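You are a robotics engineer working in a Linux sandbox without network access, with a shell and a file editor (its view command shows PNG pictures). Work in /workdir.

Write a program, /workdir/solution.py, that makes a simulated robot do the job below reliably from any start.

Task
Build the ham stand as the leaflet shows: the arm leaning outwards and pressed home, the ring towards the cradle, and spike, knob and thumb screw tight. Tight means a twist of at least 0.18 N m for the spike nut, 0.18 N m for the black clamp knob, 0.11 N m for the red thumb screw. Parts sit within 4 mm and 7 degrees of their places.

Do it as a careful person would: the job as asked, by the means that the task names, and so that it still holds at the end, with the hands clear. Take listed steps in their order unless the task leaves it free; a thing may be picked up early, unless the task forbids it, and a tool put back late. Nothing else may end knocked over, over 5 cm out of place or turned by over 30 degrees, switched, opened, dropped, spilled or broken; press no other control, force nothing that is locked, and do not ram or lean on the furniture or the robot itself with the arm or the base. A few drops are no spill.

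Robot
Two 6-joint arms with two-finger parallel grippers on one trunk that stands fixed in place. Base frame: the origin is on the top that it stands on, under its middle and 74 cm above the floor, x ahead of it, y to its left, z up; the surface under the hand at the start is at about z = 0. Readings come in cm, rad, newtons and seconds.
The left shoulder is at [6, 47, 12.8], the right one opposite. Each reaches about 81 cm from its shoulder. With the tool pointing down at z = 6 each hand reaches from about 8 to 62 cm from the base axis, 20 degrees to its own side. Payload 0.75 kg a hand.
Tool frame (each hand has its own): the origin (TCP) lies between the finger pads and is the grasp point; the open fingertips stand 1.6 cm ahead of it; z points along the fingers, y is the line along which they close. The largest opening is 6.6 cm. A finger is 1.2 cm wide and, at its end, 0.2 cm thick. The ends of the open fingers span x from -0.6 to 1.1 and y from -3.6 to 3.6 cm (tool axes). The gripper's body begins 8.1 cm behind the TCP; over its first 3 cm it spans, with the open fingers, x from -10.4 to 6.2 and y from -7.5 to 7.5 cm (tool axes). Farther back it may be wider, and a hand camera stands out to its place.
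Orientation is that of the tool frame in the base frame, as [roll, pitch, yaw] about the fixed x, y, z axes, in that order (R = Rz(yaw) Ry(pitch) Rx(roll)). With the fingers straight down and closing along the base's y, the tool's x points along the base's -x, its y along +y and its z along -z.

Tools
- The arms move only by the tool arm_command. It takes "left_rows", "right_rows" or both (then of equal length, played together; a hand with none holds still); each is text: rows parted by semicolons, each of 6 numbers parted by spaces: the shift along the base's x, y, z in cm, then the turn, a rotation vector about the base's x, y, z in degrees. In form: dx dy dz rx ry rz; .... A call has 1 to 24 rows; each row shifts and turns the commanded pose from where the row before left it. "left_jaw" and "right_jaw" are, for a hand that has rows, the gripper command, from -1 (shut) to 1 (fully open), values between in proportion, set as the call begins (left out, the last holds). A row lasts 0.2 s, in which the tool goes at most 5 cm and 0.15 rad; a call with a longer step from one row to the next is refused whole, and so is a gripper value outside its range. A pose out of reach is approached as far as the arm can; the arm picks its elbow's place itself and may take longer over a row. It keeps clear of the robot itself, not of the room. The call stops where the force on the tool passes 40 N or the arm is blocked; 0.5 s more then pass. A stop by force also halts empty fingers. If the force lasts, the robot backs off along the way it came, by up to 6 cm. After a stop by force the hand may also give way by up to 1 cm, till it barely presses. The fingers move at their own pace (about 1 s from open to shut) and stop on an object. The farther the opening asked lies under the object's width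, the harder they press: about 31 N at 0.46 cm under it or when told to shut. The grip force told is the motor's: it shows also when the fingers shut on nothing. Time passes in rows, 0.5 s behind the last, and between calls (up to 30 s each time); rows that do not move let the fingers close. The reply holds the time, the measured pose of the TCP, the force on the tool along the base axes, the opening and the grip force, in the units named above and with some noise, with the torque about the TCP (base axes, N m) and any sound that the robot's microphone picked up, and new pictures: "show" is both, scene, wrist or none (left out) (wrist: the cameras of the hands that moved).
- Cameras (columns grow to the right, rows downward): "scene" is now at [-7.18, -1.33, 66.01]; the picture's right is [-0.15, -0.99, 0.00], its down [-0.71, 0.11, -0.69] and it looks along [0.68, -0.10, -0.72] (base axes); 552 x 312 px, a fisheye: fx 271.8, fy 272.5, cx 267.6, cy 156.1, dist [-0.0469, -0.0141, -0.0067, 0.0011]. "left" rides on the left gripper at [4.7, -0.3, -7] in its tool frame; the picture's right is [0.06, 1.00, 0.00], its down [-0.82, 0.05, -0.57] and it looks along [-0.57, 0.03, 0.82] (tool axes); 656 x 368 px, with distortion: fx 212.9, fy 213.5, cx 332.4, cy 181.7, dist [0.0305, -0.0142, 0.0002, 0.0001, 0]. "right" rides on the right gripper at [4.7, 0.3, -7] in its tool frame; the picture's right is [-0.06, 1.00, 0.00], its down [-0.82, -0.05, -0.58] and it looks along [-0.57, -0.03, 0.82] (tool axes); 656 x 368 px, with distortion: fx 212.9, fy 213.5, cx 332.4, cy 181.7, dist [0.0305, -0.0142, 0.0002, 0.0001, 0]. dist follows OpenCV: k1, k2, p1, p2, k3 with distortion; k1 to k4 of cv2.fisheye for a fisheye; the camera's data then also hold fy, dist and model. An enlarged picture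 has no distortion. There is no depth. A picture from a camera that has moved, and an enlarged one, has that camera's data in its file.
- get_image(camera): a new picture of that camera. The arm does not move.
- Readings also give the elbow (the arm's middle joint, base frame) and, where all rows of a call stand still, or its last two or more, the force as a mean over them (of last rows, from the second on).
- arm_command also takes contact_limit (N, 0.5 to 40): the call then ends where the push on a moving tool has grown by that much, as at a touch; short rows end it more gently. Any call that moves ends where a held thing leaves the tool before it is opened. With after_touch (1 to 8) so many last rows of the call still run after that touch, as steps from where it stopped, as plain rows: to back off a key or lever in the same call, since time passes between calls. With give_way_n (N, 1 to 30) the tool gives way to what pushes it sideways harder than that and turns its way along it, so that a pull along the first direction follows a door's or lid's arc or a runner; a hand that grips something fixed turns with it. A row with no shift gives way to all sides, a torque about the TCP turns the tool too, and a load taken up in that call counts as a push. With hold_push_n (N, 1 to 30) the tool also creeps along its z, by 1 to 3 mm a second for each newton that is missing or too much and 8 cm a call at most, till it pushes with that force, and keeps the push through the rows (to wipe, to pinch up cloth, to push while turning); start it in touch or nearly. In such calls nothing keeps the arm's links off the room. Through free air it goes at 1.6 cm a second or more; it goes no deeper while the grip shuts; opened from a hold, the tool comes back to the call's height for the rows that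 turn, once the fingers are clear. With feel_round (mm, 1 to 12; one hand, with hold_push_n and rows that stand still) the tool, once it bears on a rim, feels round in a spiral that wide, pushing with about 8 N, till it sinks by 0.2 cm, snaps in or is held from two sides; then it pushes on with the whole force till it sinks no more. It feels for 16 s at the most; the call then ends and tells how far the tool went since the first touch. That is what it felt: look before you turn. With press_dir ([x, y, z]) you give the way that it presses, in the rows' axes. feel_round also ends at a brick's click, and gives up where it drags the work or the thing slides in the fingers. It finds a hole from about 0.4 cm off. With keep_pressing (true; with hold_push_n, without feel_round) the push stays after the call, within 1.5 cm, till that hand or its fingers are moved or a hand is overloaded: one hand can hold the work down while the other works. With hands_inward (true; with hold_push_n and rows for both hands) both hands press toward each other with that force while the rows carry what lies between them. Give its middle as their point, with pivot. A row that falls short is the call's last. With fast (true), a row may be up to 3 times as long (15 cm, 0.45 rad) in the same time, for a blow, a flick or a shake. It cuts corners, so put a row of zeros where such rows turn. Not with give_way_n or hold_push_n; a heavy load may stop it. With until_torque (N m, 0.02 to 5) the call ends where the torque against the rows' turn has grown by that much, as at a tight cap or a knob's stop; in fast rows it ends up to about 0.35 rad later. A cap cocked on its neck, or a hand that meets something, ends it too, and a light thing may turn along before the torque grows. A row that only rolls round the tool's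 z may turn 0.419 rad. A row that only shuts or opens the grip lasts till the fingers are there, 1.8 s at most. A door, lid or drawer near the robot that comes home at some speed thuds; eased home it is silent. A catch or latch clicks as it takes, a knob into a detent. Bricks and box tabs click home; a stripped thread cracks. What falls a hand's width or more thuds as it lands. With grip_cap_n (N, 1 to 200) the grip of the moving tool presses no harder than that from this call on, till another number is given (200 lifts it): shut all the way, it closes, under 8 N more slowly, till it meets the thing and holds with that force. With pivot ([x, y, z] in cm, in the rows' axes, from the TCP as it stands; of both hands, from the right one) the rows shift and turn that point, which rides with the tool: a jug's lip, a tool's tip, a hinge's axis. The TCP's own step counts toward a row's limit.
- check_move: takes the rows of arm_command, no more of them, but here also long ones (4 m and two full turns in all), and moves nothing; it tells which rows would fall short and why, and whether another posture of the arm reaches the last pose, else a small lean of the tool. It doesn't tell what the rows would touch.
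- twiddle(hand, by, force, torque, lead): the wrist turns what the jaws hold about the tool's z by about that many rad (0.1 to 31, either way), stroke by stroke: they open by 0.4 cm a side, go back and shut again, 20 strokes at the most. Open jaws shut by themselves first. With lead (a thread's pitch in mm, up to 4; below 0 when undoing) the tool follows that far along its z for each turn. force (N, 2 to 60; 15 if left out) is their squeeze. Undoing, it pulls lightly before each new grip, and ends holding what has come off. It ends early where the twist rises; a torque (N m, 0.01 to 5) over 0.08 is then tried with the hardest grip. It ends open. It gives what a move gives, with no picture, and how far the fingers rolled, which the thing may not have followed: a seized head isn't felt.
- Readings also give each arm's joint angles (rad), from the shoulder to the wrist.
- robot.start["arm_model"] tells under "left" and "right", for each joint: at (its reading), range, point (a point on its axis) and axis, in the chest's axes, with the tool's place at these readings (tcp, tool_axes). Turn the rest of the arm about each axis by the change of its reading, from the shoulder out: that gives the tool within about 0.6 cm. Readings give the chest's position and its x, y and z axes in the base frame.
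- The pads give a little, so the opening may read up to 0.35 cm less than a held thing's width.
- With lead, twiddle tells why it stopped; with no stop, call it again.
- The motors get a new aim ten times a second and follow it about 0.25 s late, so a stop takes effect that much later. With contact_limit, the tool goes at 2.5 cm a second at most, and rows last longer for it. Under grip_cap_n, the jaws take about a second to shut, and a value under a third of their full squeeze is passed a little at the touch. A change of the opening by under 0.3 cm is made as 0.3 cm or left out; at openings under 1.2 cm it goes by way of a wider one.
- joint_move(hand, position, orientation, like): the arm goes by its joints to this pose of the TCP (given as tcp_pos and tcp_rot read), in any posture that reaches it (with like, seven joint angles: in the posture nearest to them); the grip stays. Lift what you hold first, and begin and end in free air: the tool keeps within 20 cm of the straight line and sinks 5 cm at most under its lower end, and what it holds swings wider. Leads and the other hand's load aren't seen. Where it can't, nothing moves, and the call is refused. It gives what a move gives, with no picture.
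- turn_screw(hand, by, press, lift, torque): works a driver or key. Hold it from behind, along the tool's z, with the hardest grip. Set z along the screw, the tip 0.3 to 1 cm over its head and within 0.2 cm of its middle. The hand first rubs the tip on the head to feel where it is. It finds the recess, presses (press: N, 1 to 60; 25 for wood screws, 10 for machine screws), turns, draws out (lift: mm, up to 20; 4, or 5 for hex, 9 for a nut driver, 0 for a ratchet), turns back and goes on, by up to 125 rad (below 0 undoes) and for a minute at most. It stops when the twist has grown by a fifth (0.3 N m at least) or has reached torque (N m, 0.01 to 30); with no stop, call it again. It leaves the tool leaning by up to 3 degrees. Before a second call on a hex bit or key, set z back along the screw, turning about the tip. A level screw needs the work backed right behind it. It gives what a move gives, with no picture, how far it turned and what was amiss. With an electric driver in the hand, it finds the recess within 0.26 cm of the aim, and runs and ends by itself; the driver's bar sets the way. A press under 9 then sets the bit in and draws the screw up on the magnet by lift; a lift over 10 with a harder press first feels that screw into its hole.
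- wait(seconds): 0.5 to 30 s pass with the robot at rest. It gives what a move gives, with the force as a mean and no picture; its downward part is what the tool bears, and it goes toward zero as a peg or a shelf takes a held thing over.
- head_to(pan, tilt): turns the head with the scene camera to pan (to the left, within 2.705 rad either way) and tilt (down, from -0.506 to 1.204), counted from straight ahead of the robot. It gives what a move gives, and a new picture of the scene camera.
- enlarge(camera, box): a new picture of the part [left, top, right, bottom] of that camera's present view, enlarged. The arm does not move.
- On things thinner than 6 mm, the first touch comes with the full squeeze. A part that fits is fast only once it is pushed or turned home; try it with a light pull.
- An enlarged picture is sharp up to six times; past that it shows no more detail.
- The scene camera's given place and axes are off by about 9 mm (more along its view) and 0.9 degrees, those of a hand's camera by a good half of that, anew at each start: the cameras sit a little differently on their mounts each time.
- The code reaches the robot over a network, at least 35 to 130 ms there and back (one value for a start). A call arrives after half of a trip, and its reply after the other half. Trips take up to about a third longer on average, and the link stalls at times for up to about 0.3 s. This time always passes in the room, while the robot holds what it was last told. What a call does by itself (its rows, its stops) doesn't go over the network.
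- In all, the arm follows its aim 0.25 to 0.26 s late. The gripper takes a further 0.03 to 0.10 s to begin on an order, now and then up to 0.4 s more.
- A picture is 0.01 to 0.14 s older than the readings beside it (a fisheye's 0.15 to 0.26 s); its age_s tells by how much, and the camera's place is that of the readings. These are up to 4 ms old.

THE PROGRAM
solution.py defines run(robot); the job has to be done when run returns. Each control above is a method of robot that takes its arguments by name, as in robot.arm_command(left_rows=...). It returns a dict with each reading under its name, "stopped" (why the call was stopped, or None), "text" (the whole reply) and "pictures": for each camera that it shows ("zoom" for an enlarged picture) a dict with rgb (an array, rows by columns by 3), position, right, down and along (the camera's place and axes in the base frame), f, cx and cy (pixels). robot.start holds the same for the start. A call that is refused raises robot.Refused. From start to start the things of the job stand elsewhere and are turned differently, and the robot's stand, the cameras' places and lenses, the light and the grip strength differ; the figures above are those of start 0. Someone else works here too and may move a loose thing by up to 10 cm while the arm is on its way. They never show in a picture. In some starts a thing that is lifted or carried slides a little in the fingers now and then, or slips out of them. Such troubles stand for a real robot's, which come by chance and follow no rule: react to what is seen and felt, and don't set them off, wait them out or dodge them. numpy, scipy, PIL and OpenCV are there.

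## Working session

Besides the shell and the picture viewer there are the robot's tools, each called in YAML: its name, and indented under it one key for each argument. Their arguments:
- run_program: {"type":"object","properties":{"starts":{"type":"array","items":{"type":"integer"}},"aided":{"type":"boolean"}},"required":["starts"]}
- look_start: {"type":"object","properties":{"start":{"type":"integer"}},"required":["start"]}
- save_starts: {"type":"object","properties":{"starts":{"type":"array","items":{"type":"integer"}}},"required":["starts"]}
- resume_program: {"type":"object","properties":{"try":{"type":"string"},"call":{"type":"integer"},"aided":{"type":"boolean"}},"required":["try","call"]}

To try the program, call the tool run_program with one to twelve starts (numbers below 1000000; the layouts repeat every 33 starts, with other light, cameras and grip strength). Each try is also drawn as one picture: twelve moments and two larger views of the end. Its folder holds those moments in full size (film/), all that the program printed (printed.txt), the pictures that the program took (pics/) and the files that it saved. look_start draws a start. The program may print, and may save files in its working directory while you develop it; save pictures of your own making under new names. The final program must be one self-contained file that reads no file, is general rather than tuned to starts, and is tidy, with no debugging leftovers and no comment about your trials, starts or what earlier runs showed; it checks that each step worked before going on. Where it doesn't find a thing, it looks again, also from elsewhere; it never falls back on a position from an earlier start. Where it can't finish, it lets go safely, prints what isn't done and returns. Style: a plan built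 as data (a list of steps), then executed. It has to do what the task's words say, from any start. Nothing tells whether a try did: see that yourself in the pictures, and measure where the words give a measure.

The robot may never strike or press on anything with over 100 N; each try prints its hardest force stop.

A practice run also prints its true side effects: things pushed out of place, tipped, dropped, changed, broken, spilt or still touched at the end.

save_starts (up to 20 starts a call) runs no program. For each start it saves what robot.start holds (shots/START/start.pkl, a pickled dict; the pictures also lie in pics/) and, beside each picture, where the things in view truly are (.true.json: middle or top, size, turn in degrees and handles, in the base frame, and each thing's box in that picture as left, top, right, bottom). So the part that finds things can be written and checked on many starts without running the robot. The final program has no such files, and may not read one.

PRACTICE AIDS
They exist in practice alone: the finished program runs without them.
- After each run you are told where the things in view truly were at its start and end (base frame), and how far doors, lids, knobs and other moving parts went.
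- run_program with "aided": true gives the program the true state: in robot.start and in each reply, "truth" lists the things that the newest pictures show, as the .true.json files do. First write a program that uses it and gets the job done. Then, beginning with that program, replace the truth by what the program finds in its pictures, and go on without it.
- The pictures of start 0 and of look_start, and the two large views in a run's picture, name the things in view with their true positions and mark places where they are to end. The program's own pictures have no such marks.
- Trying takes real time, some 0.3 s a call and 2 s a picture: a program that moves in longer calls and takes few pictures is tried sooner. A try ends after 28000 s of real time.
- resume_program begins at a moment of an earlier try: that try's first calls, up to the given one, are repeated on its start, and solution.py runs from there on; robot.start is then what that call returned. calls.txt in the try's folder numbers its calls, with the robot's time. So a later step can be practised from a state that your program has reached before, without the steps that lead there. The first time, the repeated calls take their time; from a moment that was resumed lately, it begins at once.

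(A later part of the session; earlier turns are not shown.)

```bash
cd /workdir && cat src/50_parts.py src/55_world.py
```

```text
# ---------------------------------------------------------------- the kit

@dataclass
class Grasp:
    tool: np.ndarray    # in the part's frame
    width: float
    cost: float
    square: bool        # the tool's z lies on the part's axis

    @property
    def opening(self):
        return min(WIDEST, self.width + 1.5)


def pinches(point, across, width, tilts, bites, cost=0.0, down=-Z):
    """Grasps that close along across on a point, which lies a bite behind the fingertips.

    They come along down, turned about the closing line by each tilt (in degrees)."""
    across, result = unit(np.array(across, float)), []
    for sign, tilt, bite in product((1, -1), tilts, bites):
        along = rot(across * tilt * DEG) @ down
        axes = np.c_[np.cross(sign * across, along), sign * across, along]
        square = bool(along @ Z < -0.999 and np.hypot(*point[:2]) < 0.01)
        tool = pose(point + axes @ [0 if square else -PAD_X, 0, bite - TIP], axes)
        result.append(Grasp(tool, width, cost + 2 * (max(bites) - bite), square))
    return result


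@dataclass
class Kind:
    shape: Shape
    boxes: list
    colour: str
    rests: tuple = (Z,)     # the part's directions that may point up when it lies on the table, likeliest first
    turns: int = 1          # in how many turns about its z it looks the same
    grasps: list = field(default_factory=list)
    leans: tuple = ()       # by how many degrees it may be taken askew, so that it tips up as the fingers shut

    def __post_init__(self):
        self.cloud = self.shape.cloud(max(0.7, self.shape.radius / 14))
        self.grasps = [grasp for grasp in self.grasps if distances(self.boxes, apply(grasp.tool, PALM_CLOUD)).min() > 1.5]
        self.hull = self.shape.cloud(max(1.0, self.shape.radius / 4))
        self.round = self.turns > 4
        self.spins = spins(Z, np.arange(self.turns) * 2 * np.pi / self.turns)

    def rest(self, up, position=(0, 0), yaw=0.0):
        """Its pose on the table, with its middle over the position."""
        axes = rot(Z * yaw) @ (rot(X * np.pi) if up @ Z < -0.999 else swing(up, Z))
        middle = axes @ self.shape.centre
        return pose(np.r_[position - middle[:2], -(self.shape.points @ axes[2]).min()], axes)

    def settled(self, place):
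        """Its pose on the table that is nearest to the given one."""
        place, up = min(product(place @ self.spins, self.rests), key=lambda pair: -(pair[0][2, :3] @ pair[1]).round(6))
        level = swing(place[:3, :3] @ up, Z) @ place[:3, :3] @ self.rest(up)[:3, :3].T
        return self.rest(up, apply(place, self.shape.centre)[:2], heading(level[:, 0]))

    def yaws(self, up, step):
        """The turns on the table that differ from each other."""
        return np.arange(0, 2 * np.pi / (self.turns if abs(up[2]) > 0.9 else 1) - 1e-6, step)


def leaning(degrees):
    """The direction that points up when a part has rolled this far about its x."""
    return rot(-X * degrees * DEG) @ Z


def stud(neck, bottom, shoulder, top):
    return (loft([oblong(neck, neck, bottom), oblong(neck, neck, shoulder - 0.12),
                  oblong(neck - 0.17, neck - 0.17, shoulder)])
            + lathe([(0.395, shoulder), (0.395, top - 0.29), (0.235, top)], 20))


def bored(radius, height, bore, chamfer):
    return lathe([(radius, 0), (radius, height), (bore + chamfer, height), (bore, height - chamfer), (bore, 0)],
                 closed=True)


def plate(length, width, thickness, hole, x=0.0):
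    return loft([oblong(length, width, 0, x), oblong(length, width, thickness, x),
                 oblong(hole, hole, thickness), oblong(hole, hole, 0)], closed=True)


def arm_side(y, inset):
    """The wooden arm's bowed outline at this y, drawn in by the rounding of its edges."""
    share = np.linspace(0, 1, 11)
    bow, z = 4 * share * (1 - share), inset + share * (ARM_TOP - 2 * inset)
    back, front = -2.1 + 2.78 * share - 0.137 * bow, 2.08 + 2.2 * share - 0.905 * bow
    return np.r_[np.c_[back + inset, np.full(11, y), z], np.c_[front - inset, np.full(11, y), z][::-1]]


def rounded_block(length, width, bottom, top, radius):
    angles = np.linspace(0, np.pi / 2, 4)
    corners = [(corner, rot(Z * (angle + index * np.pi / 2)) @ X)
               for index, corner in enumerate(oblong(length - 2 * radius, width - 2 * radius, 0)) for angle in angles]
    levels = ([(angle, bottom + radius * (1 - np.cos(angle))) for angle in angles]
              + [(angle, top - radius * (1 - np.cos(angle))) for angle in angles[::-1]])
    return loft([[corner + radius * np.sin(angle + 0.01) * outwards + z * Z for corner, outwards in corners]
                 for angle, z in levels])


STUD_X, SOCKET_X, PLATE_TOP, SHANK_TOP, STUD_TOP, SOCKET_TOP = -11.0, 13.5, 2.3, 5.46, 6.55, 4.55
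ARM_X, ARM_EDGE, ARM_TOP, NECK_TOP, ARM_STUD_TOP, TENON = 2.48, 1.8, 12.2, 12.82, 14.88, 2.25
LEAD = 0.125 / (2 * np.pi)      # how far a thread advances for each rad
BOSS_X, BOSS_TOP, SCREW_SHAFT, HOLDER_TOP = -5.5, 8.58, 1.87, 2.4
DISH_RADIUS, DISH_TOP, DISH_FLOOR, SPACER_TOP, CRADLE_TOP, RING_TOP, WASHER_TOP = 5.45, 1.9, 0.4, 2.0, 0.8, 0.78, 0.87
WING = shift(0, 2.818, 0.783) @ turn(X * 0.841) @ shift(y=2.33)
WINGS = (WING, turn(Z * np.pi) @ WING)
BAND = shift(BOSS_X, 0, 4.1) @ turn(Y * np.pi / 2)
AROUND, SIDEWAYS, COARSE, NEAR_TOP = range(-180, 180, 5), range(-140, 141, 5), range(-140, 141, 10), range(-35, 36, 5)
BOARD = shift(-9.6) @ turn(Y * 30 * DEG)

KINDS = {
    'leaflet': Kind(
        block(0.3, 42, 0.2, 30.5).moved(BOARD), [box(3, 44, 0, 31.5, 0.2, BOARD), box(8, 43, 0, 20, 6)], 'any'),
    'base': Kind(
        block(38, 15, 0.5, PLATE_TOP) + block(1, 1, 0, 0.5) + stud(1.0, PLATE_TOP, SHANK_TOP, STUD_TOP).moved(shift(STUD_X))
        + loft([oblong(4.26, 3.66, PLATE_TOP), oblong(4.26, 3.66, SOCKET_TOP), oblong(3.48, 2.88, SOCKET_TOP),
                oblong(3.08, 2.48, SOCKET_TOP - 0.5), oblong(3.08, 2.48, PLATE_TOP)], closed=True).moved(shift(SOCKET_X)),
        [box(38, 15, 0, PLATE_TOP), drum(0.6, 0, STUD_TOP, STUD_X), box(4.3, 3.7, 0, SOCKET_TOP, SOCKET_X)], 'grey',
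        grasps=[grasp for x, z, across, width in ((STUD_X, 4.6, X, 1.0), (STUD_X, 4.6, Y, 1.0), (SOCKET_X, 4.1, X, 4.26),
                                                  (SOCKET_X, 4.1, Y, 3.66))
                for grasp in pinches((x, 0, z), across, width, range(-45, 46, 5), (1.0,))]),
    'holder': Kind(
        block(12, 7, 0, HOLDER_TOP) + loop(oblong(3.11, 2.51, HOLDER_TOP, -2.5)) + loop(oblong(0.92, 0.92, HOLDER_TOP, 4.2)),
        [box(12, 7, 0, HOLDER_TOP)], 'grey'),
    'dish': Kind(
        lathe([(DISH_RADIUS, 0), (DISH_RADIUS, DISH_TOP), (5.14, DISH_TOP), (5.14, 0.8), (5.04, 0.6), (4.84, 0.47),
               (4.54, DISH_FLOOR), (0.775, DISH_FLOOR), (0.775, 0)], 48, True),
        [drum(DISH_RADIUS, 0, DISH_FLOOR)]
        + [box(0.45, 2.8, 0, DISH_TOP, 5.22, turn(Z * angle * DEG)) for angle in range(0, 360, 30)], 'grey', (Z, -Z), 24,
        pinches((5.3, 0, 1.5), X, 0.3, NEAR_TOP, (0.7, 0.45))),
    'spacer': Kind(
        bored(2.1, SPACER_TOP, 0.785, 0.09), [drum(2.1, 0, SPACER_TOP)], 'black', (Z, Y), 24,
        pinches((0, 0, 1.2), X, 4.2, SIDEWAYS, (0.8, 0.5))),
    'cradle': Kind(
        sum((block(5, 4.66, -0.41, 0).moved(wing) for wing in WINGS), plate(5, 5.63, CRADLE_TOP, 1.074)),
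        [box(5, 5.7, 0, CRADLE_TOP)] + [box(5, 4.7, -0.41, 0, frame=wing) for wing in WINGS], 'grey', (Z, X, -Z), 2,
        pinches((0, 0, 0.5), X, 5.0, NEAR_TOP, (0.35, 0.15))),
    'nut': Kind(
        lathe([(0.54, 0), (1.3, 0), (1.3, 1.5), (0.91, 1.5), (0.12, 4.04), (0.001, 4.04), (0.001, 1), (0.41, 1),
               (0.41, 0.13)], 24, True),
        [drum(1.3, 0, 1.5), drum(0.6, 0, 4.0)], 'grey', (Y, Z), 24,
        pinches((0, 0, 0.9), X, 2.5, SIDEWAYS, (0.65, 0.4))),
    'arm': Kind(
        loft([oblong(2.6, 2.0, -TENON), oblong(3.0, 2.4, 0.2 - TENON), oblong(3.0, 2.4, 0)])
        + loft([arm_side(y, inset) for y, inset in ((-1.7, 0.25), (-1.61, 0.09), (-1.45, 0), (1.45, 0), (1.61, 0.09),
                                                    (1.7, 0.25))])
        + stud(1.19, ARM_TOP, NECK_TOP, ARM_STUD_TOP).moved(shift(ARM_X)),
        [box(3, 2.4, -TENON, 0), box(4.3, 3.4, 0, 4, 0.05), box(3.6, 3.4, 4, 8.2, 0.6), box(4.5, 3.4, 8.2, ARM_TOP, 2.05),
         drum(0.6, ARM_TOP, ARM_STUD_TOP, ARM_X)], 'gold', (Y, -Y, unit(X - 0.2 * Z)), 1,
        [grasp for x, z, slope, width, tilts, bites, cost in (
            (0.87, 6.8, 0.225, 3.0, SIDEWAYS, (1.2, 0.7), 0), (0.31, 3.7, 0.136, 3.35, COARSE, (0.9,), 4),
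            (1.79, 10.2, 0.315, 3.12, COARSE, (0.9,), 4), (0, -1.05, 0, 3.0, COARSE, (0.7,), 12))
         for grasp in pinches((x, 0, z), X - slope * Z, width, tilts, bites, cost, unit(-Z - slope * X))]
        + pinches((2.2, 0, 11.0), Y, 3.4, NEAR_TOP, (1.0,)), (-20, -10, 10, 20)),
    'ring': Kind(
        plate(8.7, 3.21, RING_TOP, 1.265, -2.55)
        + lathe([(3.5, -0.905), (3.5, 0.905), (3.1, 0.905), (3.1, -0.905)], closed=True).moved(BAND)
        + lathe([(0.945, 7.4), (0.945, BOSS_TOP), (0.595, BOSS_TOP), (0.447, BOSS_TOP - 0.15), (0.447, 7.4)], 24,
                True).moved(shift(BOSS_X)),
        [box(8.7, 3.2, 0, RING_TOP, -2.55), drum(3.5, -0.91, 0.91, frame=BAND), drum(0.95, 7, BOSS_TOP, BOSS_X)],
        'grey', (Z, X), 1,
        pinches((BOSS_X, 0, 7.8), X, 1.85, NEAR_TOP, (1.2,), 6.0)
        + [grasp for grasp in pinches((-1.7, 0, 0.4), Y, 3.2, range(-30, 1, 5), (0.3,)) if grasp.tool[0, 0] > 0], (-15, 15)),
    'washer': Kind(
        bored(1.35, WASHER_TOP, 0.465, 0.085), [drum(1.35, 0, WASHER_TOP)], 'gold', (Z, Y), 24,
        pinches((0, 0, 0.5), X, 2.7, SIDEWAYS, (0.35, 0.15))),
    'knob': Kind(
        lathe([(1.31, 0), (1.56, 0.82), (1.7, 1.3), (1.7, 2.18), (1.58, 2.41), (1.13, 2.77)]),
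        [drum(1.7, 0, 2.75)], 'black', (Z, Y, -Z), 24,
        pinches((0, 0, 1.75), X, 3.4, AROUND, (0.8,))),
    'screw': Kind(
        rounded_block(3.38, 0.99, 2.55, 4.04, 0.24) + lathe([(0.85, SCREW_SHAFT), (0.85, 2.55)], 24)
        + lathe([(0.23, 0), (0.39, 0.23), (0.39, SCREW_SHAFT)], 16),
        [box(3.4, 1.0, 2.5, 4.0), drum(0.85, SCREW_SHAFT, 2.6), drum(0.4, 0, 2)], 'red', (leaning(103), -Z), 2,
        pinches((0, 0, 3.3), X, 3.4, AROUND, (0.55, 0.3, 0.1))),
}


@dataclass
class Seat:
    """Where a part goes on its carrier. It meets the carrier at the first of its gates, and narrows at the others."""
    carrier: str
    place: np.ndarray
    gates: tuple
    torque: float = 0.0


def on_stud(z, gates=(STUD_TOP, SHANK_TOP), torque=0.0):
    return Seat('base', shift(STUD_X, 0, z), tuple(gate - z for gate in gates), torque)


def on_arm(z, gates=(ARM_STUD_TOP,), torque=0.0):
    return Seat('arm', shift(ARM_X, 0, z), tuple(gate - z for gate in gates), torque)


SEATS = {
    'dish': on_stud(PLATE_TOP),
    'spacer': on_stud(PLATE_TOP + DISH_FLOOR),
    'cradle': on_stud(PLATE_TOP + DISH_FLOOR + SPACER_TOP),
    'nut': on_stud(PLATE_TOP + DISH_FLOOR + SPACER_TOP + CRADLE_TOP, (STUD_TOP,), 0.18),
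    'arm': Seat('base', shift(SOCKET_X, 0, SOCKET_TOP), (TENON,)),
    'ring': on_arm(ARM_TOP, (ARM_STUD_TOP, NECK_TOP)),
    'washer': on_arm(ARM_TOP + RING_TOP),
    'knob': on_arm(ARM_TOP + RING_TOP + WASHER_TOP, torque=0.18),
    'screw': Seat('ring', shift(BOSS_X, 0, BOSS_TOP - SCREW_SHAFT), (SCREW_SHAFT,), 0.11),
}
LODGINGS = {        # where a part can be stood to be taken anew
    'screw': [Seat(carrier, shift(x, 0, top - depth) @ turn(Z * yaw * DEG), (depth,)) for yaw in range(0, 180, 15)
              for carrier, x, top, depth in (('holder', 4.2, HOLDER_TOP, SCREW_SHAFT), ('ring', BOSS_X, BOSS_TOP, 1.05))],
    'arm': [Seat('holder', shift(-2.5, 0, HOLDER_TOP) @ turn(Z * yaw), (TENON,)) for yaw in (0, np.pi)],
}
PRESSES = pinches((1.75, 0, ARM_TOP), Y, 0.3, range(-40, 41, 5), (0,))      # the fingertips astride the arm's stud


# ---------------------------------------------------------------- the world

class Trouble(Exception):
    """A step has not gone as it should."""


class Lost(Trouble):
    """A thing is not where it was believed to be."""

    def __init__(self, name):
        super().__init__(f'the {name} is not where it should be')
        self.name = name


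def rod(a, b, radius):
    return drum(radius, -radius / 2, np.linalg.norm(b - a) + radius / 2, frame=pose(a, swing(Z, b - a)))


ROBOT_BOXES = ([drum(5.5, 0, 6.5), drum(4, 0, 11), rod(10 * Z, np.array([-9, 0, 62]), 2.8)]
               + [drum(radius, 0, top, frame=pose(shoulder(side) * [1, 1, 0]))
                  for side in SIDES for radius, top in ((10.3, 3.5), (7.5, 16))])
ROBOT_SHAPES = ([lathe([(5.5, 0), (5.5, 6), (3.6, 11)], 12),
                 lathe([(2.8, 0), (2.8, 22)], 8).moved(pose(10 * Z, swing(Z, Z - 0.5 * X)))]
                + [(lathe([(10.5, 0), (10.5, 3.5), (7.5, 8), (7.5, 16)], 12) + block(14, 11, 0, 9, -10))
                   .moved(pose(shoulder(side) * [1, 1, 0])) for side in SIDES])
TABLE = box(400, 400, -10, 0)
PLAY = spread(0.07, 0.2 * DEG)


class World:
    """Where the hands and the things are believed to be, and how much room there is between them."""

    def __init__(self):
        self.belief = Belief()
        self.joints, self.openings = {}, {}
        self.carrier = {}           # for each thing: the hand or thing that it rides on, or None for the table
        self.seats = {}             # for each thing that sits on another: the seat
        self.last_seen = {}         # for each thing that has been lost: where it was
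        self.table, self.walls = None, []
        self.belief.put('scene', np.eye(4), spread((0.9, 0.9, 1.5), 0.9 * DEG))
        for side in SIDES:
            self.belief.put(side + ' foot', np.eye(4), spread(0.5, 0.5 * DEG))
            self.belief.put(side + ' play', np.eye(4), PLAY)
            self.belief.put(side + ' lens', np.eye(4), spread(0.7, 0.6 * DEG))
            for index, (axis, error) in enumerate(zip(JOINT_AXES, (0.8, 0.5, 0.5, 2.0, 2.0, 2.0))):
                self.belief.put(f'{side} {index}', np.eye(4), spread(0.04, (0.1 + error * axis) * DEG))

    def chain(self, name):
        if name is None:
            return []
        if name in SIDES:
            return arm_chain(name, self.joints[name])
        return self.chain(self.carrier[name]) + [name]

    def place(self, name):
        return self.belief.locate(self.chain(name))

    def held_by(self, side):
        return next((name for name, carrier in self.carrier.items() if carrier == side), None)

    def lay(self, name, place, sideways, yaw, tilt=0.3 * DEG):
        """Notes that a thing lies on the table."""
        self.carrier[name] = None
        self.belief.put(name, place, spread((sideways, sideways, 0.03 + tilt), (tilt, tilt, yaw), inv(place)))

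    def stand_at(self, table):
        """Notes the table's top. Walls run along its far edge and a little way off its right one."""
        frame, half, _ = self.table = table
        self.walls = [box(10, 400, -10, 200, half[0] + 5, frame), box(10, 400, -10, 200, half[1] + 21, frame @ turn(-Z * np.pi / 2))]

    def inland(self, points):
        """How far points are from the table's edge."""
        frame, half, _ = self.table
        return (half[:2] - np.abs(apply(inv(frame), points)[:, :2])).min(axis=1)

    def middle(self, name):
        return apply(self.place(name), KINDS[name].shape.centre)

    def forget(self, name):
        """Drops a thing that is not where it was believed to be."""
        if name in self.carrier:
            self.last_seen[name] = self.middle(name)
            del self.carrier[name]
            self.seats.pop(name, None)

    def root(self, name):
        """The thing on the table, or the hand, that a thing rides on in the end."""
        return name if name in SIDES or self.carrier[name] is None else self.root(self.carrier[name])

    def take(self, name, side, planned):
        """Notes that a hand has shut on a thing, which centres and squares it between the fingers."""
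        twist = gap(inv(self.place(side)) @ self.place(name) @ inv(planned), np.eye(4)) * [1, 0, 1, 0, 1, 0]
        self.seats.pop(name, None)
        self.carrier[name] = side
        self.belief.put(name, nudge(np.eye(4), twist) @ planned, 0.0)
        self.belief.loosen(name, self.slip(name, (0.15, 0.08, 0.15), (3, 4, 3)))

    def slip(self, name, shifts=(0.1, 0.02, 0.1), degrees=(0.7, 2, 0.7)):
        """The covariance of a held thing's moves between the fingertips."""
        in_hand = self.belief.poses[name]
        lever = np.block([[np.eye(3), np.cross(np.eye(3), in_hand[:3, 3] - Z).T], [np.zeros((3, 3)), np.eye(3)]])
        lever = np.kron(np.eye(2), in_hand[:3, :3].T) @ lever
        return lever @ spread(shifts, np.array(degrees) * DEG) @ lever.T

    def mishap(self, name):
        """The covariance of what a slip, a knock or a jam may have done to a thing."""
        if self.carrier[name] in SIDES:
            return self.slip(name, (0.5, 0.05, 0.5), (4, 12, 4))
        if name in self.seats:
            return spread((0.15, 0.15, 0.8), np.array([6, 6, 12]) * DEG)
        return spread((0.8, 0.8, 0.03), np.array([1, 1, 40 / (1 + KINDS[name].shape.radius / 2)]) * DEG, inv(self.place(name)))

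    def seat(self, name, seat, spin=np.eye(4), doubt=spread(0.06, 1.5 * DEG)):
        self.carrier[name], self.seats[name] = seat.carrier, seat
        self.belief.put(name, seat.place @ spin, doubt)

    def seat_place(self, seat):
        return self.place(seat.carrier) @ seat.place

    def off_seat(self, name):
        """The twist by which a part is off its seat, in the seat's frame."""
        return gap(inv(self.seats[name].place) @ self.belief.poses[name], np.eye(4))

    def may_sag(self):
        """Until the knob holds it down, the ring's weight tips it over the arm's edge, and it lifts the washer."""
        tipping = np.r_[ARM_EDGE * Z, -Y] * 12 * DEG
        self.seat('ring', SEATS['ring'], shift(-ARM_EDGE) @ turn(-Y * 16 * DEG) @ shift(ARM_EDGE),
                  spread(0.1, 1.5 * DEG) + np.outer(tipping, tipping))
        if 'washer' in self.seats:
            self.seat('washer', SEATS['washer'], shift(z=0.5), spread((0.06, 0.06, 0.6), 8 * DEG))

    def arm_boxes(self, side):
        links = frames(side, self.joints[side])
        tool, points = links[5], [link[:3, 3] for link in links]
        return [rod(points[1], points[2], 5.0), rod(points[2], points[3], 3.5), rod(points[3], apply(tool, -11 * Z), 4.5),
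                box(16.8, 15, -15, -8, -2, tool), box(4.8, self.openings[side] + 7, -8, TIP, frame=tool)]

    def boxes(self, name):
        if name not in self.carrier:
            return []
        place = self.place(name)
        return [(place @ frame, half, radius) for frame, half, radius in KINDS[name].boxes]

    def obstacles(self, side=None, ignore=()):
        """All that the arm of this side has to keep clear of; without a side, all but the arms."""
        things = [name for name, carrier in self.carrier.items() if name not in ignore and (not side or carrier != side)]
        return (ROBOT_BOXES + self.walls + [part for name in things for part in self.boxes(name)]
                + [part for other in SIDES if side not in (None, other) for part in self.arm_boxes(other)])

    def shapes(self, without):
        """All that can hide a thing from a camera."""
        result = [KINDS[name].shape.moved(self.place(name)) for name in self.carrier if name != without]
        for side in SIDES:
            tool, points = self.place(side), [link[:3, 3] for link in frames(side, self.joints[side])]
            result += [shape.moved(tool @ shift(y=sign * self.openings[side] / 2)) for sign, shape in FINGERS.items()]
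            result.append(PALM.moved(tool @ shift(z=-1)))
            for a, b in zip([points[0] * [1, 1, 0]] + points[1:3], points[1:4]):
                result.append(lathe([(4, 0), (4, np.linalg.norm(b - a))], 6).moved(pose(a, swing(Z, b - a))))
        return result


class Space:
    """The free room of one arm, with a given opening and load, among obstacles that stand still."""

    def __init__(self, side, boxes, opening, load=np.zeros((0, 3))):
        self.side, self.boxes = side, boxes
        self.points = np.r_[hand_cloud(opening), load]
        self.margins = np.r_[np.full(len(PALM_CLOUD), 0.5), np.full(len(self.points) - len(PALM_CLOUD), 0.1)]
        self.margins[len(self.points) - len(load):] = -0.1

    def room(self, joints):
        """How far the arm is from coming too near anything (3 cm at most)."""
        links = frames(self.side, joints)
        upper, elbow, wrist = (links[index][:3, 3] for index in (1, 2, 3))
        bones = np.r_[np.linspace(upper, elbow, 11)[6:], np.linspace(elbow, wrist, 11)]
        points = apply(links[5], self.points)
        middle = apply(links[5], -8 * Z)
        gaps = distances(self.boxes, np.r_[[middle], bones])
        near = gaps[:, 0] <= max(np.linalg.norm(points - middle, axis=1).max() + 3.5, gaps[:, 0].min())
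        hand = distances([part for part, chosen in zip(self.boxes, near) if chosen], points)
        return min(3.0, gaps[:, 1:].min() - 5.0, (hand - self.margins).min())

    def passable(self, corners, margin):
        """Whether the arm keeps the margin along straight joint moves; near its ends less will do."""
        path = subdivide(self.side, corners, 1.5, 0.1)
        moves = np.r_[0, np.cumsum(np.abs(np.diff(path, axis=0)) @ [40, 40, 40, 20, 20, 8])]
        wanted = np.minimum(margin, np.minimum(min(self.room(path[0]), margin) + 0.1 * moves,
                                               min(self.room(path[-1]), margin) + 0.1 * (moves[-1] - moves))) - 0.15
        order = np.argsort(np.arange(len(path)) % 5, kind='stable')
        return all(self.room(path[index]) >= wanted[index] for index in order)

    def ascent(self, joints, height, drift=np.zeros(3)):
        """Corners that lift the hand's lowest point to this height, drawn in as far as the reach demands."""
        tool = frames(self.side, joints)[5]
        rise = max(0.0, height - apply(tool, self.points)[:, 2].min())
        inwards = unit((shoulder(self.side) - apply(tool, -WRIST * Z)) * [1, 1, 0])
        shares = np.linspace(0, 1, int(rise / 5.8) + 2)[1:]
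        for pull in (0, 2, 4, 7, 11, 16, 22, -4, -8):
            corners = joints_for(self.side, np.array([pose(share * rise * (Z + drift) + share ** 2 * pull * inwards) @ tool
                                                      for share in shares]))
            if (leeway(corners).min() > min(0.0, leeway(joints)) - 0.01
                    and np.abs(np.diff(corners, axis=0, prepend=[joints])).max() < 1.5):
                return list(corners)
        return [joints]

    def ways(self, start, goal):
        """Corners to try between start and goal: none, then ever higher ones, then detours chosen by chance."""
        heights, random = (4, 7, 10, 14, 19, 25, 31), np.random.default_rng(0)
        yield []
        for height in heights:
            yield self.ascent(start, height) + self.ascent(goal, height)[::-1]
        while True:
            height = random.choice(heights[2:])
            up, down = (self.ascent(end, height, random.normal(0, 0.3, 3) * [1, 1, 0]) for end in (start, goal))
            between = (up[-1] + down[-1]) / 2 + random.normal(0, [0.25, 0.35, 0.35, 0.2, 0.2, 0.5])
            yield up + [np.clip(between, LOWEST, HIGHEST)] * random.integers(2) + down[::-1]

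    def route(self, start, goal, margin=1.5):
        """The corners of a free way from start to goal, as low as it can be."""
        for share, count in ((1.0, 60), (0.5, 160), (0.1, 160)):
            for way in islice(self.ways(start, goal), count):
                if self.passable([start, *way, goal], share * margin):
                    return [*way, goal]
        raise Trouble(f'the {self.side} hand has no free way')


def subdivide(side, corners, step, angle):
    """Joints along straight joint moves, so close that the tool goes a step or turns an angle at most."""
    path = [corners[0]]
    for start, end in zip(corners, corners[1:]):
        tools = frames(side, np.linspace(start, end, 13))[5]
        shifts = np.linalg.norm(np.diff(tools[:, :3, 3], axis=0), axis=1)
        turns = np.linalg.norm(np.diff(tools[:, :3, :3], axis=0), axis=(1, 2)) / np.sqrt(2)
        count = int(12 * max(shifts.max() / step, turns.max() / angle) + 0.999)
        path.extend(np.linspace(start, end, count + 1)[1:])
```

```bash
cd /workdir && cat src/65_eyes.py src/75_planner.py src/40_belief.py
```

```text
# ---------------------------------------------------------------- looking

class Eyes:
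    """Takes pictures and works what they show into the world."""

    def __init__(self, robot, world, hands):
        self.robot, self.world, self.hands = robot, world, hands
        self.wide = {camera: self.view(camera, picture) for camera, picture in robot.start['pictures'].items()}

    def view(self, camera, picture):
        view = View(picture)
        view.source = camera
        if camera == 'scene':
            middle = self.wide['scene'].told if 'scene' in getattr(self, 'wide', {}) else view.told
            view.mount = [middle, 'scene', inv(middle) @ view.told]
        else:
            view.mount = [LENS, camera + ' lens', inv(self.hands[camera].told @ LENS) @ view.told]
        return self.aimed(view)

    def chain(self, view):
        return self.world.chain(None if view.source == 'scene' else view.source) + view.mount

    def aimed(self, view):
        view.camera = self.world.belief.locate(self.chain(view))
        return view

    def turn_head(self, pan, tilt):
        picture = self.robot.head_to(pan=pan, tilt=tilt)['pictures']['scene']
        del self.wide['scene']
        self.wide['scene'] = self.view('scene', picture)

    def shoot(self, camera, points=None, border=1.0):
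        """A picture: the whole view, or the part round these points enlarged."""
        wide = self.aimed(self.wide[camera])
        if points is not None:
            pixels = wide.project(points)
            spare = border * wide.focal[0] / np.linalg.norm(points - wide.eye, axis=1)[:, None]
            corner = np.array([wide.width, wide.height])
            low = np.clip((pixels - spare).min(axis=0), 0, corner - 60)
            high = np.clip((pixels + spare).max(axis=0), low + 60, corner)
            if np.all(high - low < 0.9 * corner) or camera == 'scene':
                reply = self.robot.enlarge(camera=camera, box=[int(value) for value in (*low, *high)])
                return self.view(camera, reply['pictures']['zoom'])
        return self.view(camera, self.robot.get_image(camera=camera)['pictures'][camera])

    def match(self, view, shape, chain, blockers, doubt=np.zeros((6, 6))):
        """The best fit of a shape near where its chain puts it, and what the filter needs to take it in."""
        self.aimed(view)
        prior, slopes, covariance = self.world.belief.relative(chain, self.chain(view))
        middle, axes = apply(prior, shape.centre), np.kron(np.eye(2), prior[:3, :3])
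        distance = np.linalg.norm(middle - view.eye)
        sight = pose(rotation=swing(Z, middle - view.eye))
        covariance = covariance + axes @ doubt @ axes.T + spread(
            (0.012, 0.012, distance * (0.003 + 0.02 / shape.radius)), 0.03 / shape.radius, sight)
        across = np.linalg.eigvalsh(sight[:3, :2].T @ covariance[:3, :3] @ sight[:3, :2])[-1] ** 0.5
        twist = np.linalg.eigvalsh(covariance[3:, 3:])[-1] ** 0.5
        blur = np.hypot(across, twist * shape.radius / 2) / distance * view.focal[0]
        if len(view.outline(shape, prior, blockers, count=120)[0]) < 12:
            return None
        starts = [(prior, 2.5)] + [(prior, min(8, 1.5 * blur))] * int(blur > 2.5)
        if blur > 4:
            random = np.random.default_rng(0)
            guesses = [prior] + [nudge(prior, random.multivariate_normal(np.zeros(6), covariance))
                                 for _ in range(int(min(24, blur)))]
            starts += [(start, 6) for start in seek(shape, guesses, view, 3 * across, blockers)]
        results = []
        for start, reach in starts:
            place, after, support = fit(shape, prior, covariance, [view], start, blockers, reach)
            change = gap(place, prior)
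            surprise = np.sqrt(change @ np.linalg.solve(covariance, change))
            results.append(Match(support - 0.004 * surprise ** 2, support, surprise, (slopes, covariance, change, after)))
        return max(results, key=lambda result: result.score)

    def observe(self, view, name, wary=False):
        """Corrects the belief by a thing's outline; if wary, it also tries whether the thing has been moved.

        Returns how it found the thing: 'there', 'moved', 'gone' or 'hidden'."""
        world = self.world
        question = (view, KINDS[name].shape, world.chain(name), world.shapes(without=name))
        found, verdict = self.match(*question), 'there'
        if found is None:
            return 'hidden'
        if wary:
            other = self.match(*question, world.mishap(name))
            if other.sound and (other.score > found.score + 0.06 or not found.sound):
                world.belief.loosen(name, world.mishap(name))
                found, verdict = other, 'moved'
        if not found.sound:
            return 'gone'
        world.belief.absorb(*found.update)
        return verdict

    def anchor(self, view, sighting):
        """Ties a thing that has just been found to the camera that saw it."""
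        shape, chain = KINDS[sighting.name].shape, self.world.chain(sighting.name)
        prior, slopes, covariance = self.world.belief.relative(chain, self.chain(self.aimed(view)))
        place, after, _ = fit(shape, prior, covariance, [view], blockers=self.world.shapes(sighting.name), reach=4)
        self.world.belief.absorb(slopes, covariance, gap(place, prior), after)

    def observe_fingers(self, view):
        found = self.match(view, finger_edges(self.world.openings[view.source]), self.world.chain(view.source), ())
        if found is not None and found.support > 0.55:
            self.world.belief.absorb(*found.update)


@dataclass
class Match:
    score: float
    support: float
    surprise: float
    update: tuple

    @property
    def sound(self):
        return self.support > 0.45 and self.surprise < 6


# ---------------------------------------------------------------- planning where to hold a part and where to put it

STAND_OFF = 4.0     # how far the hand is drawn back to look at what it takes or has left


@dataclass
class Berth:
    """A pose in which a part stays when the hand lets go: on the table or in a seat."""
    place: np.ndarray
    seat: Seat = None
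    cost: float = 0.0
    lean: float = 0.0       # how far the hand leans to one finger's side

    @property
    def rise(self):
        return self.seat.gates[0] + 0.8 if self.seat else 1.5


@dataclass
class Hold:
    """A hand's grasp on a part at a berth. The spin is a turn after which the part looks the same."""
    side: str
    grasp: Grasp
    spin: np.ndarray
    berth: Berth

    def tool(self, place):
        """The tool's pose when the part has this one."""
        return place @ self.spin @ self.grasp.tool @ askew(self.berth.lean)


def askew(lean):
    return shift(z=0.6) @ turn(X * lean) @ shift(z=-0.6)


def actual_grasp(world, name):
    side, in_hand = world.carrier[name], world.belief.poses[name]
    square = angle_between(in_hand[:3, 2], -Z) < 10 * DEG and np.linalg.norm(inv(in_hand)[:2, 3]) < 0.6
    return Grasp(inv(in_hand), world.openings[side], 0.0, square)


def room_on_table(world, boxes, points):
    """How far points are from the boxes, and from the strip along the table's edge."""
    return np.minimum(distances(boxes, points).min(axis=0), world.inland(points) - 5)


def free_spots(world, name, avoid=(), radius=None):
    """Well spread places on the table with room for a part, or for a disc of this radius."""
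    spots = np.array(list(product(np.arange(6, 52, 2.0), np.arange(-56, 57, 2.0), [1.0])))
    room = room_on_table(world, world.obstacles(ignore=[name]) + list(avoid), spots) - (radius or KINDS[name].shape.radius)
    costs = 0.5 * np.maximum(5 - room, 0) + 0.03 * np.linalg.norm(spots - world.place(name)[:3, 3], axis=1)
    costs[room < 1.5] = np.inf
    chosen = []
    while np.isfinite(costs.min()) and len(chosen) < 48:
        chosen.append(spots[costs.argmin(), :2])
        costs[np.linalg.norm(spots - spots[costs.argmin()], axis=1) < 7] = np.inf
    return chosen


def table_berths(world, name, ups, avoid=()):
    kind, boxes, berths = KINDS[name], world.obstacles(ignore=[name]) + list(avoid), []
    for spot, up in product(free_spots(world, name, avoid, min(kind.shape.radius, 4.0)), ups):
        for yaw in kind.yaws(up, np.pi / 6):
            place = kind.rest(up, spot, yaw)
            room = room_on_table(world, boxes, apply(place, kind.hull)).min()
            cost = 0.5 * max(5 - room, 0) + 0.03 * np.linalg.norm(spot - world.place(name)[:2, 3])
            berths += [Berth(place, None, cost + 3 * (kind.round and abs(up[2]) < 0.9))] * int(room > 1.5)
    return berths


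def seat_berth(world, seat):
    return Berth(world.seat_place(seat), seat)


class Regrasps:
    """Finds the easiest way, by one grasp or several, from where a part is to one of the goals."""

    def __init__(self, world, name, starts, goals, stops=(), grasps=None, ignore=()):
        """Without starts, the part starts in the hand that holds it."""
        self.kind, self.holder = KINDS[name], None if starts else world.carrier[name]
        self.berths, self.starts = (starts or [None]) + goals + list(stops), len(starts) or 1
        self.goals = slice(self.starts, self.starts + len(goals))
        self.grasps = (grasps or self.kind.grasps) + ([] if starts else [actual_grasp(world, name)])
        self.tools = self.kind.spins[None] @ np.array([grasp.tool for grasp in self.grasps])[:, None]
        self.boxes, self.over_table = world.obstacles(ignore=[name, *ignore]), {}
        self.costs = np.array([self.ease(berth) for berth in self.berths], np.float32)
        if self.holder:
            self.costs[0, list(SIDES).index(self.holder), -1] = 0

    def ease(self, berth):
        """For each hand, grasp and spin: how awkward the arm's posture is at this berth."""
        costs = np.full((2, *self.tools.shape[:2]), np.inf)
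        if berth is None:
            return costs
        level, tools = (*berth.place[2].round(3), berth.lean), self.tools @ askew(berth.lean) if berth.lean else self.tools
        if level not in self.over_table:
            heights = berth.place[2] @ tools
            corners = np.array([np.pad(hand_corners(grasp.opening), ((0, 0), (0, 1)), constant_values=1)
                                for grasp in self.grasps])
            lowest = heights @ corners.transpose(0, 2, 1) - 0.4 * (corners[:, None, :, 2] < -5)
            self.over_table[level] = (lowest.min(axis=2) > 0.02) & (heights[..., 2] < -0.3)
        usable = self.over_table[level]
        if berth.seat and berth.seat.torque:
            usable = usable & np.array([grasp.square for grasp in self.grasps])[:, None]
        tools = berth.place @ tools[usable]
        tilt = np.arccos(np.clip(-tools[:, 2, 2], -1, 1))
        for index, side in enumerate(SIDES):
            if np.linalg.norm(berth.place[:3, 3] - shoulder(side)) < 88:
                joints = joints_for(side, np.array([tools, shift(z=berth.rise) @ tools, tools @ shift(z=-STAND_OFF)]))
                spare = (leeway(joints) + [[0], [0], [0.08]]).min(axis=0)
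                cost = 12 * np.maximum(0.3 - spare, 0) + 2 * tilt ** 2 + 0.1 * joints[0, :, 5] ** 2 + joints[0, :, 3] ** 2
                costs[index][usable] = np.where(spare > 0.02, cost, np.inf)
        return costs

    def crowding(self, hold):
        """The added cost of things near the hand, and over it."""
        tool = hold.tool(hold.berth.place)
        back = tool @ shift(z=-STAND_OFF)
        joints = joints_for(hold.side, np.array([tool, back, shift(z=hold.berth.rise) @ tool, shift(z=8) @ back]))
        space, room = Space(hold.side, self.boxes, hold.grasp.opening), 3.0
        for posture in joints[:3]:
            room = min(room, space.room(posture))
            if room < -0.05:
                return np.inf
        return 4 * max(0.0, 1.2 - room) + 10 * max(0.0, 0.3 - room) + 2 * np.clip(1.2 - space.room(joints[3]), 0, 3)

    def cheapest(self, best):
        """The cost of the cheapest way, and its holds as (berth, hand and grasp)."""
        extra = np.tile([8 + grasp.cost for grasp in self.grasps], 2)
        stay = np.array([berth.cost if berth else 0 for berth in self.berths])
        starting = np.arange(len(best)) < self.starts
        reached, rounds, found = np.where(starting, stay, np.inf), [], (np.inf, None)
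        for _ in range(4):
            picks = reached[:, None] + best
            puts = picks.min(axis=0) + extra + best
            rounds.append((picks.argmin(axis=0), puts.argmin(axis=1)))
            reached = np.where(starting, np.inf, puts.min(axis=1) + stay)
            berth = self.starts + reached[self.goals].argmin()
            if reached[berth] < found[0]:
                found = (reached[berth], [])
                for sources, grasps in rounds[::-1]:
                    found[1][:0] = [(sources[grasps[berth]], grasps[berth]), (berth, grasps[berth])]
                    berth = sources[grasps[berth]]
            reached[self.goals] = np.inf
            if reached.min() + 8 >= found[0]:
                break
        return found

    def solve(self):
        """The cost and the holds. What stands near a hold is only looked at once the hold seems worth having."""
        costs = self.costs.reshape(len(self.berths), -1, self.kind.turns)
        best, checked = costs.min(axis=2), np.zeros(costs.shape, bool)
        checked[0] = self.holder is not None
        while True:
            total, way = self.cheapest(best)
            if way is None:
                return np.inf, []
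            holds, sure = [], True
            for berth, option in way:
                side, grasp = list(SIDES)[option // len(self.grasps)], self.grasps[option % len(self.grasps)]
                while True:
                    spin = costs[berth, option].argmin()
                    hold = Hold(side, grasp, self.kind.spins[spin], self.berths[berth])
                    if checked[berth, option, spin] or np.isinf(costs[berth, option, spin]):
                        break
                    costs[berth, option, spin] += self.crowding(hold)
                    checked[berth, option, spin] = True
                sure &= costs[berth, option, spin] < best[berth, option] + 0.2
                best[berth, option] = costs[berth, option, spin]
                holds.append(hold)
            if sure:
                return total, holds


def plan_holds(world, name, goals, avoid=()):
    """The holds that bring a part to one of the goals: where it is taken, where it is put, and so on."""
    kind, carrier, place = KINDS[name], world.carrier[name], world.place(name)
    starts = [] if carrier in SIDES else [Berth(place, world.seats.get(name))]
    if carrier is None:
        starts += [Berth(place, None, 2 + 0.3 * abs(lean), lean * DEG) for lean in kind.leans]
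    lodgings = [seat_berth(world, seat) for seat in LODGINGS.get(name, [])
                if seat.carrier in world.carrier and (seat.carrier == 'holder' or 'knob' in world.seats)]
    as_it_lies = kind.settled(place)[2, :3]
    likely = [up for up in kind.rests if max(up @ as_it_lies, up @ Z, up @ kind.rests[0]) > 0.99]
    cost, holds = Regrasps(world, name, starts, goals).solve() if goals else (np.inf, [])
    for ups, enough in ((likely, 19), (kind.rests, np.inf)):
        if goals and cost >= enough:
            cost, holds = Regrasps(world, name, starts, goals, table_berths(world, name, ups, avoid) + lodgings).solve()
    if not holds:
        raise Trouble(f'no hand can bring the {name} to its place')
    return holds


# ---------------------------------------------------------------- planning how to draw the base within reach

GYRATION = 20.0     # how far from its middle the base's friction acts


def seat_on_base(name):
    return np.eye(4) if name == 'base' else seat_on_base(SEATS[name].carrier) @ SEATS[name].place


def spare_reach(places):
    """For each pose of the base and each threaded part: by how much the nearer hand outreaches it from above."""
    wrists = np.array([(seat_on_base(name) @ shift(z=seat.gates[0] + STAND_OFF + WRIST + TIP + 1.6))[:, 3]
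                       for name, seat in SEATS.items() if seat.torque])
    wrists = (places @ wrists.T).swapaxes(-1, -2)[..., :3]
    reach = np.min([np.linalg.norm(wrists - shoulder(side), axis=-1) for side in SIDES], axis=0)
    return np.minimum(UPPER_ARM + FOREARM - 0.5 - reach, np.linalg.norm(wrists[..., :2], axis=-1) - 13)


def dragged(place, handle, way):
    """The poses through which the base slides when a point of it is drawn along the way."""
    path = [place]
    for _ in range(8):
        lever = np.cross(Z, path[-1][:3, :3] @ handle) / GYRATION
        pull = np.linalg.solve(np.eye(3) + np.outer(lever, lever), way / 8)
        path.append(nudge(path[-1], np.r_[pull, Z * (lever @ pull) / GYRATION]))


@dataclass
class Drag:
    hold: Hold
    handle: np.ndarray
    path: np.ndarray
    in_the_way: list


def plan_drag(world):
    """The drag that brings the threads best within reach for the least upset."""
    def awkwardness(place):
        return np.sum(np.maximum(3.5 - spare_reach(place), 0) ** 1.5)

    start, options = world.place('base'), []
    for x, way in product((STUD_X, SOCKET_X), product(range(-20, 21, 2), range(-24, 25, 2), [0])):
        path = dragged(start, x * X, np.array(way, float))
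        options.append((awkwardness(path[-1]) + 0.15 * np.linalg.norm(way), x * X, np.array(way, float), path))
    rim = block(38, 15, 0.5, PLATE_TOP).cloud(1.5)
    fixed = ROBOT_BOXES + world.walls + [part for name in ('holder', 'leaflet') for part in world.boxes(name)]
    loose = [name for name in SEATS if world.carrier.get(name, '') is None]
    best = (awkwardness(start) - 1, None)
    for cost, handle, way, path in sorted(options, key=lambda option: option[0]):
        if cost >= best[0]:
            break
        swept = [apply(place, rim) for place in path[::2]]

        def crowds(boxes, margin):
            gaps = np.array([distances(boxes, points).min(axis=1) for points in swept])
            return np.any(gaps < np.minimum(gaps[0] - 0.2, margin + 0.1 * np.linalg.norm(way)))

        if crowds(fixed, 1.5) or world.inland(swept[-1]).min() < 2:
            continue
        in_the_way = [name for name in loose if crowds(world.boxes(name), 2.5)]
        grasps = [grasp for grasp in KINDS['base'].grasps if abs(grasp.tool[0, 3] - handle[0]) < 2
                  and abs((start @ grasp.tool)[:3, 1] @ unit(way)) > 0.7]
        cost += 2.5 * len(in_the_way)
        if cost < best[0] and grasps:
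            ease, holds = Regrasps(world, 'base', [Berth(start)], [Berth(path[-1])], [], grasps, in_the_way).solve()
            if holds and cost + 0.3 * (ease - 8) < best[0]:
                best = (cost + 0.3 * (ease - 8), Drag(holds[0], handle, path, in_the_way))
    if best[1] is None:
        raise Trouble('the base cannot be drawn within reach')
    return best[1]


# ---------------------------------------------------------------- belief

class Belief:
    """Roughly known poses with their joint covariance: a Kalman filter.

    A chain is a list of fixed poses and names of uncertain ones, multiplied from left to right.
    The error of an uncertain pose is a twist in its own frame."""

    def __init__(self):
        self.poses, self.slots, self.covariance = {}, {}, np.zeros((0, 0))

    def put(self, name, value, covariance, slopes=None):
        """Sets a pose. Its error has this covariance, plus slopes times all errors so far."""
        size = len(self.covariance)
        if name not in self.slots:
            self.slots[name] = slice(size, size + 6)
            self.covariance = np.pad(self.covariance, (0, 6))
        slopes = np.zeros((6, len(self.covariance))) if slopes is None else slopes
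        shared, slot = slopes @ self.covariance, self.slots[name]
        self.covariance[slot], self.covariance[:, slot] = shared, shared.T
        self.covariance[slot, slot] = covariance + shared @ slopes.T
        self.poses[name] = value

    def loosen(self, name, covariance):
        slot = self.slots[name]
        self.covariance[slot, slot] += covariance

    def fade(self, name, kept, covariance):
        """Lets a pose drift back towards zero, round which it scatters with this covariance."""
        value = nudge(np.eye(4), kept * gap(self.poses[name], np.eye(4)))
        self.put(name, value, (1 - kept ** 2) * covariance, kept * np.eye(len(self.covariance))[self.slots[name]])

    def locate(self, chain):
        frame = np.eye(4)
        for link in chain:
            frame = frame @ (self.poses[link] if isinstance(link, str) else link)
        return frame

    def slopes(self, chain, point):
        """How all errors shift and turn a point that rides on the end of the chain."""
        result, frame = np.zeros((6, len(self.covariance))), np.eye(4)
        for link in chain:
            frame = frame @ self.locate([link])
            if isinstance(link, str):
                axes = frame[:3, :3]
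                result[:, self.slots[link]] += np.block([[axes, np.cross(axes.T, point - frame[:3, 3]).T],
                                                         [0 * axes, axes]])
        return result

    def relative(self, chain, other):
        """The pose of a chain's end, with the slopes and covariance of its error against another chain."""
        place = self.locate(chain)
        slopes = self.slopes(chain, place[:3, 3]) - self.slopes(other, place[:3, 3])
        return place, slopes, slopes @ self.covariance @ slopes.T

    def absorb(self, slopes, before, change, after):
        """Takes in a measurement that moved a relative pose by change and shrank its covariance."""
        gain = self.covariance @ slopes.T @ np.linalg.inv(before)
        self.covariance -= gain @ (before - after) @ gain.T
        self.covariance = (self.covariance + self.covariance.T) / 2
        step = gain @ change
        for name, slot in self.slots.items():
            self.poses[name] = self.poses[name] @ nudge(np.eye(4), step[slot])
```

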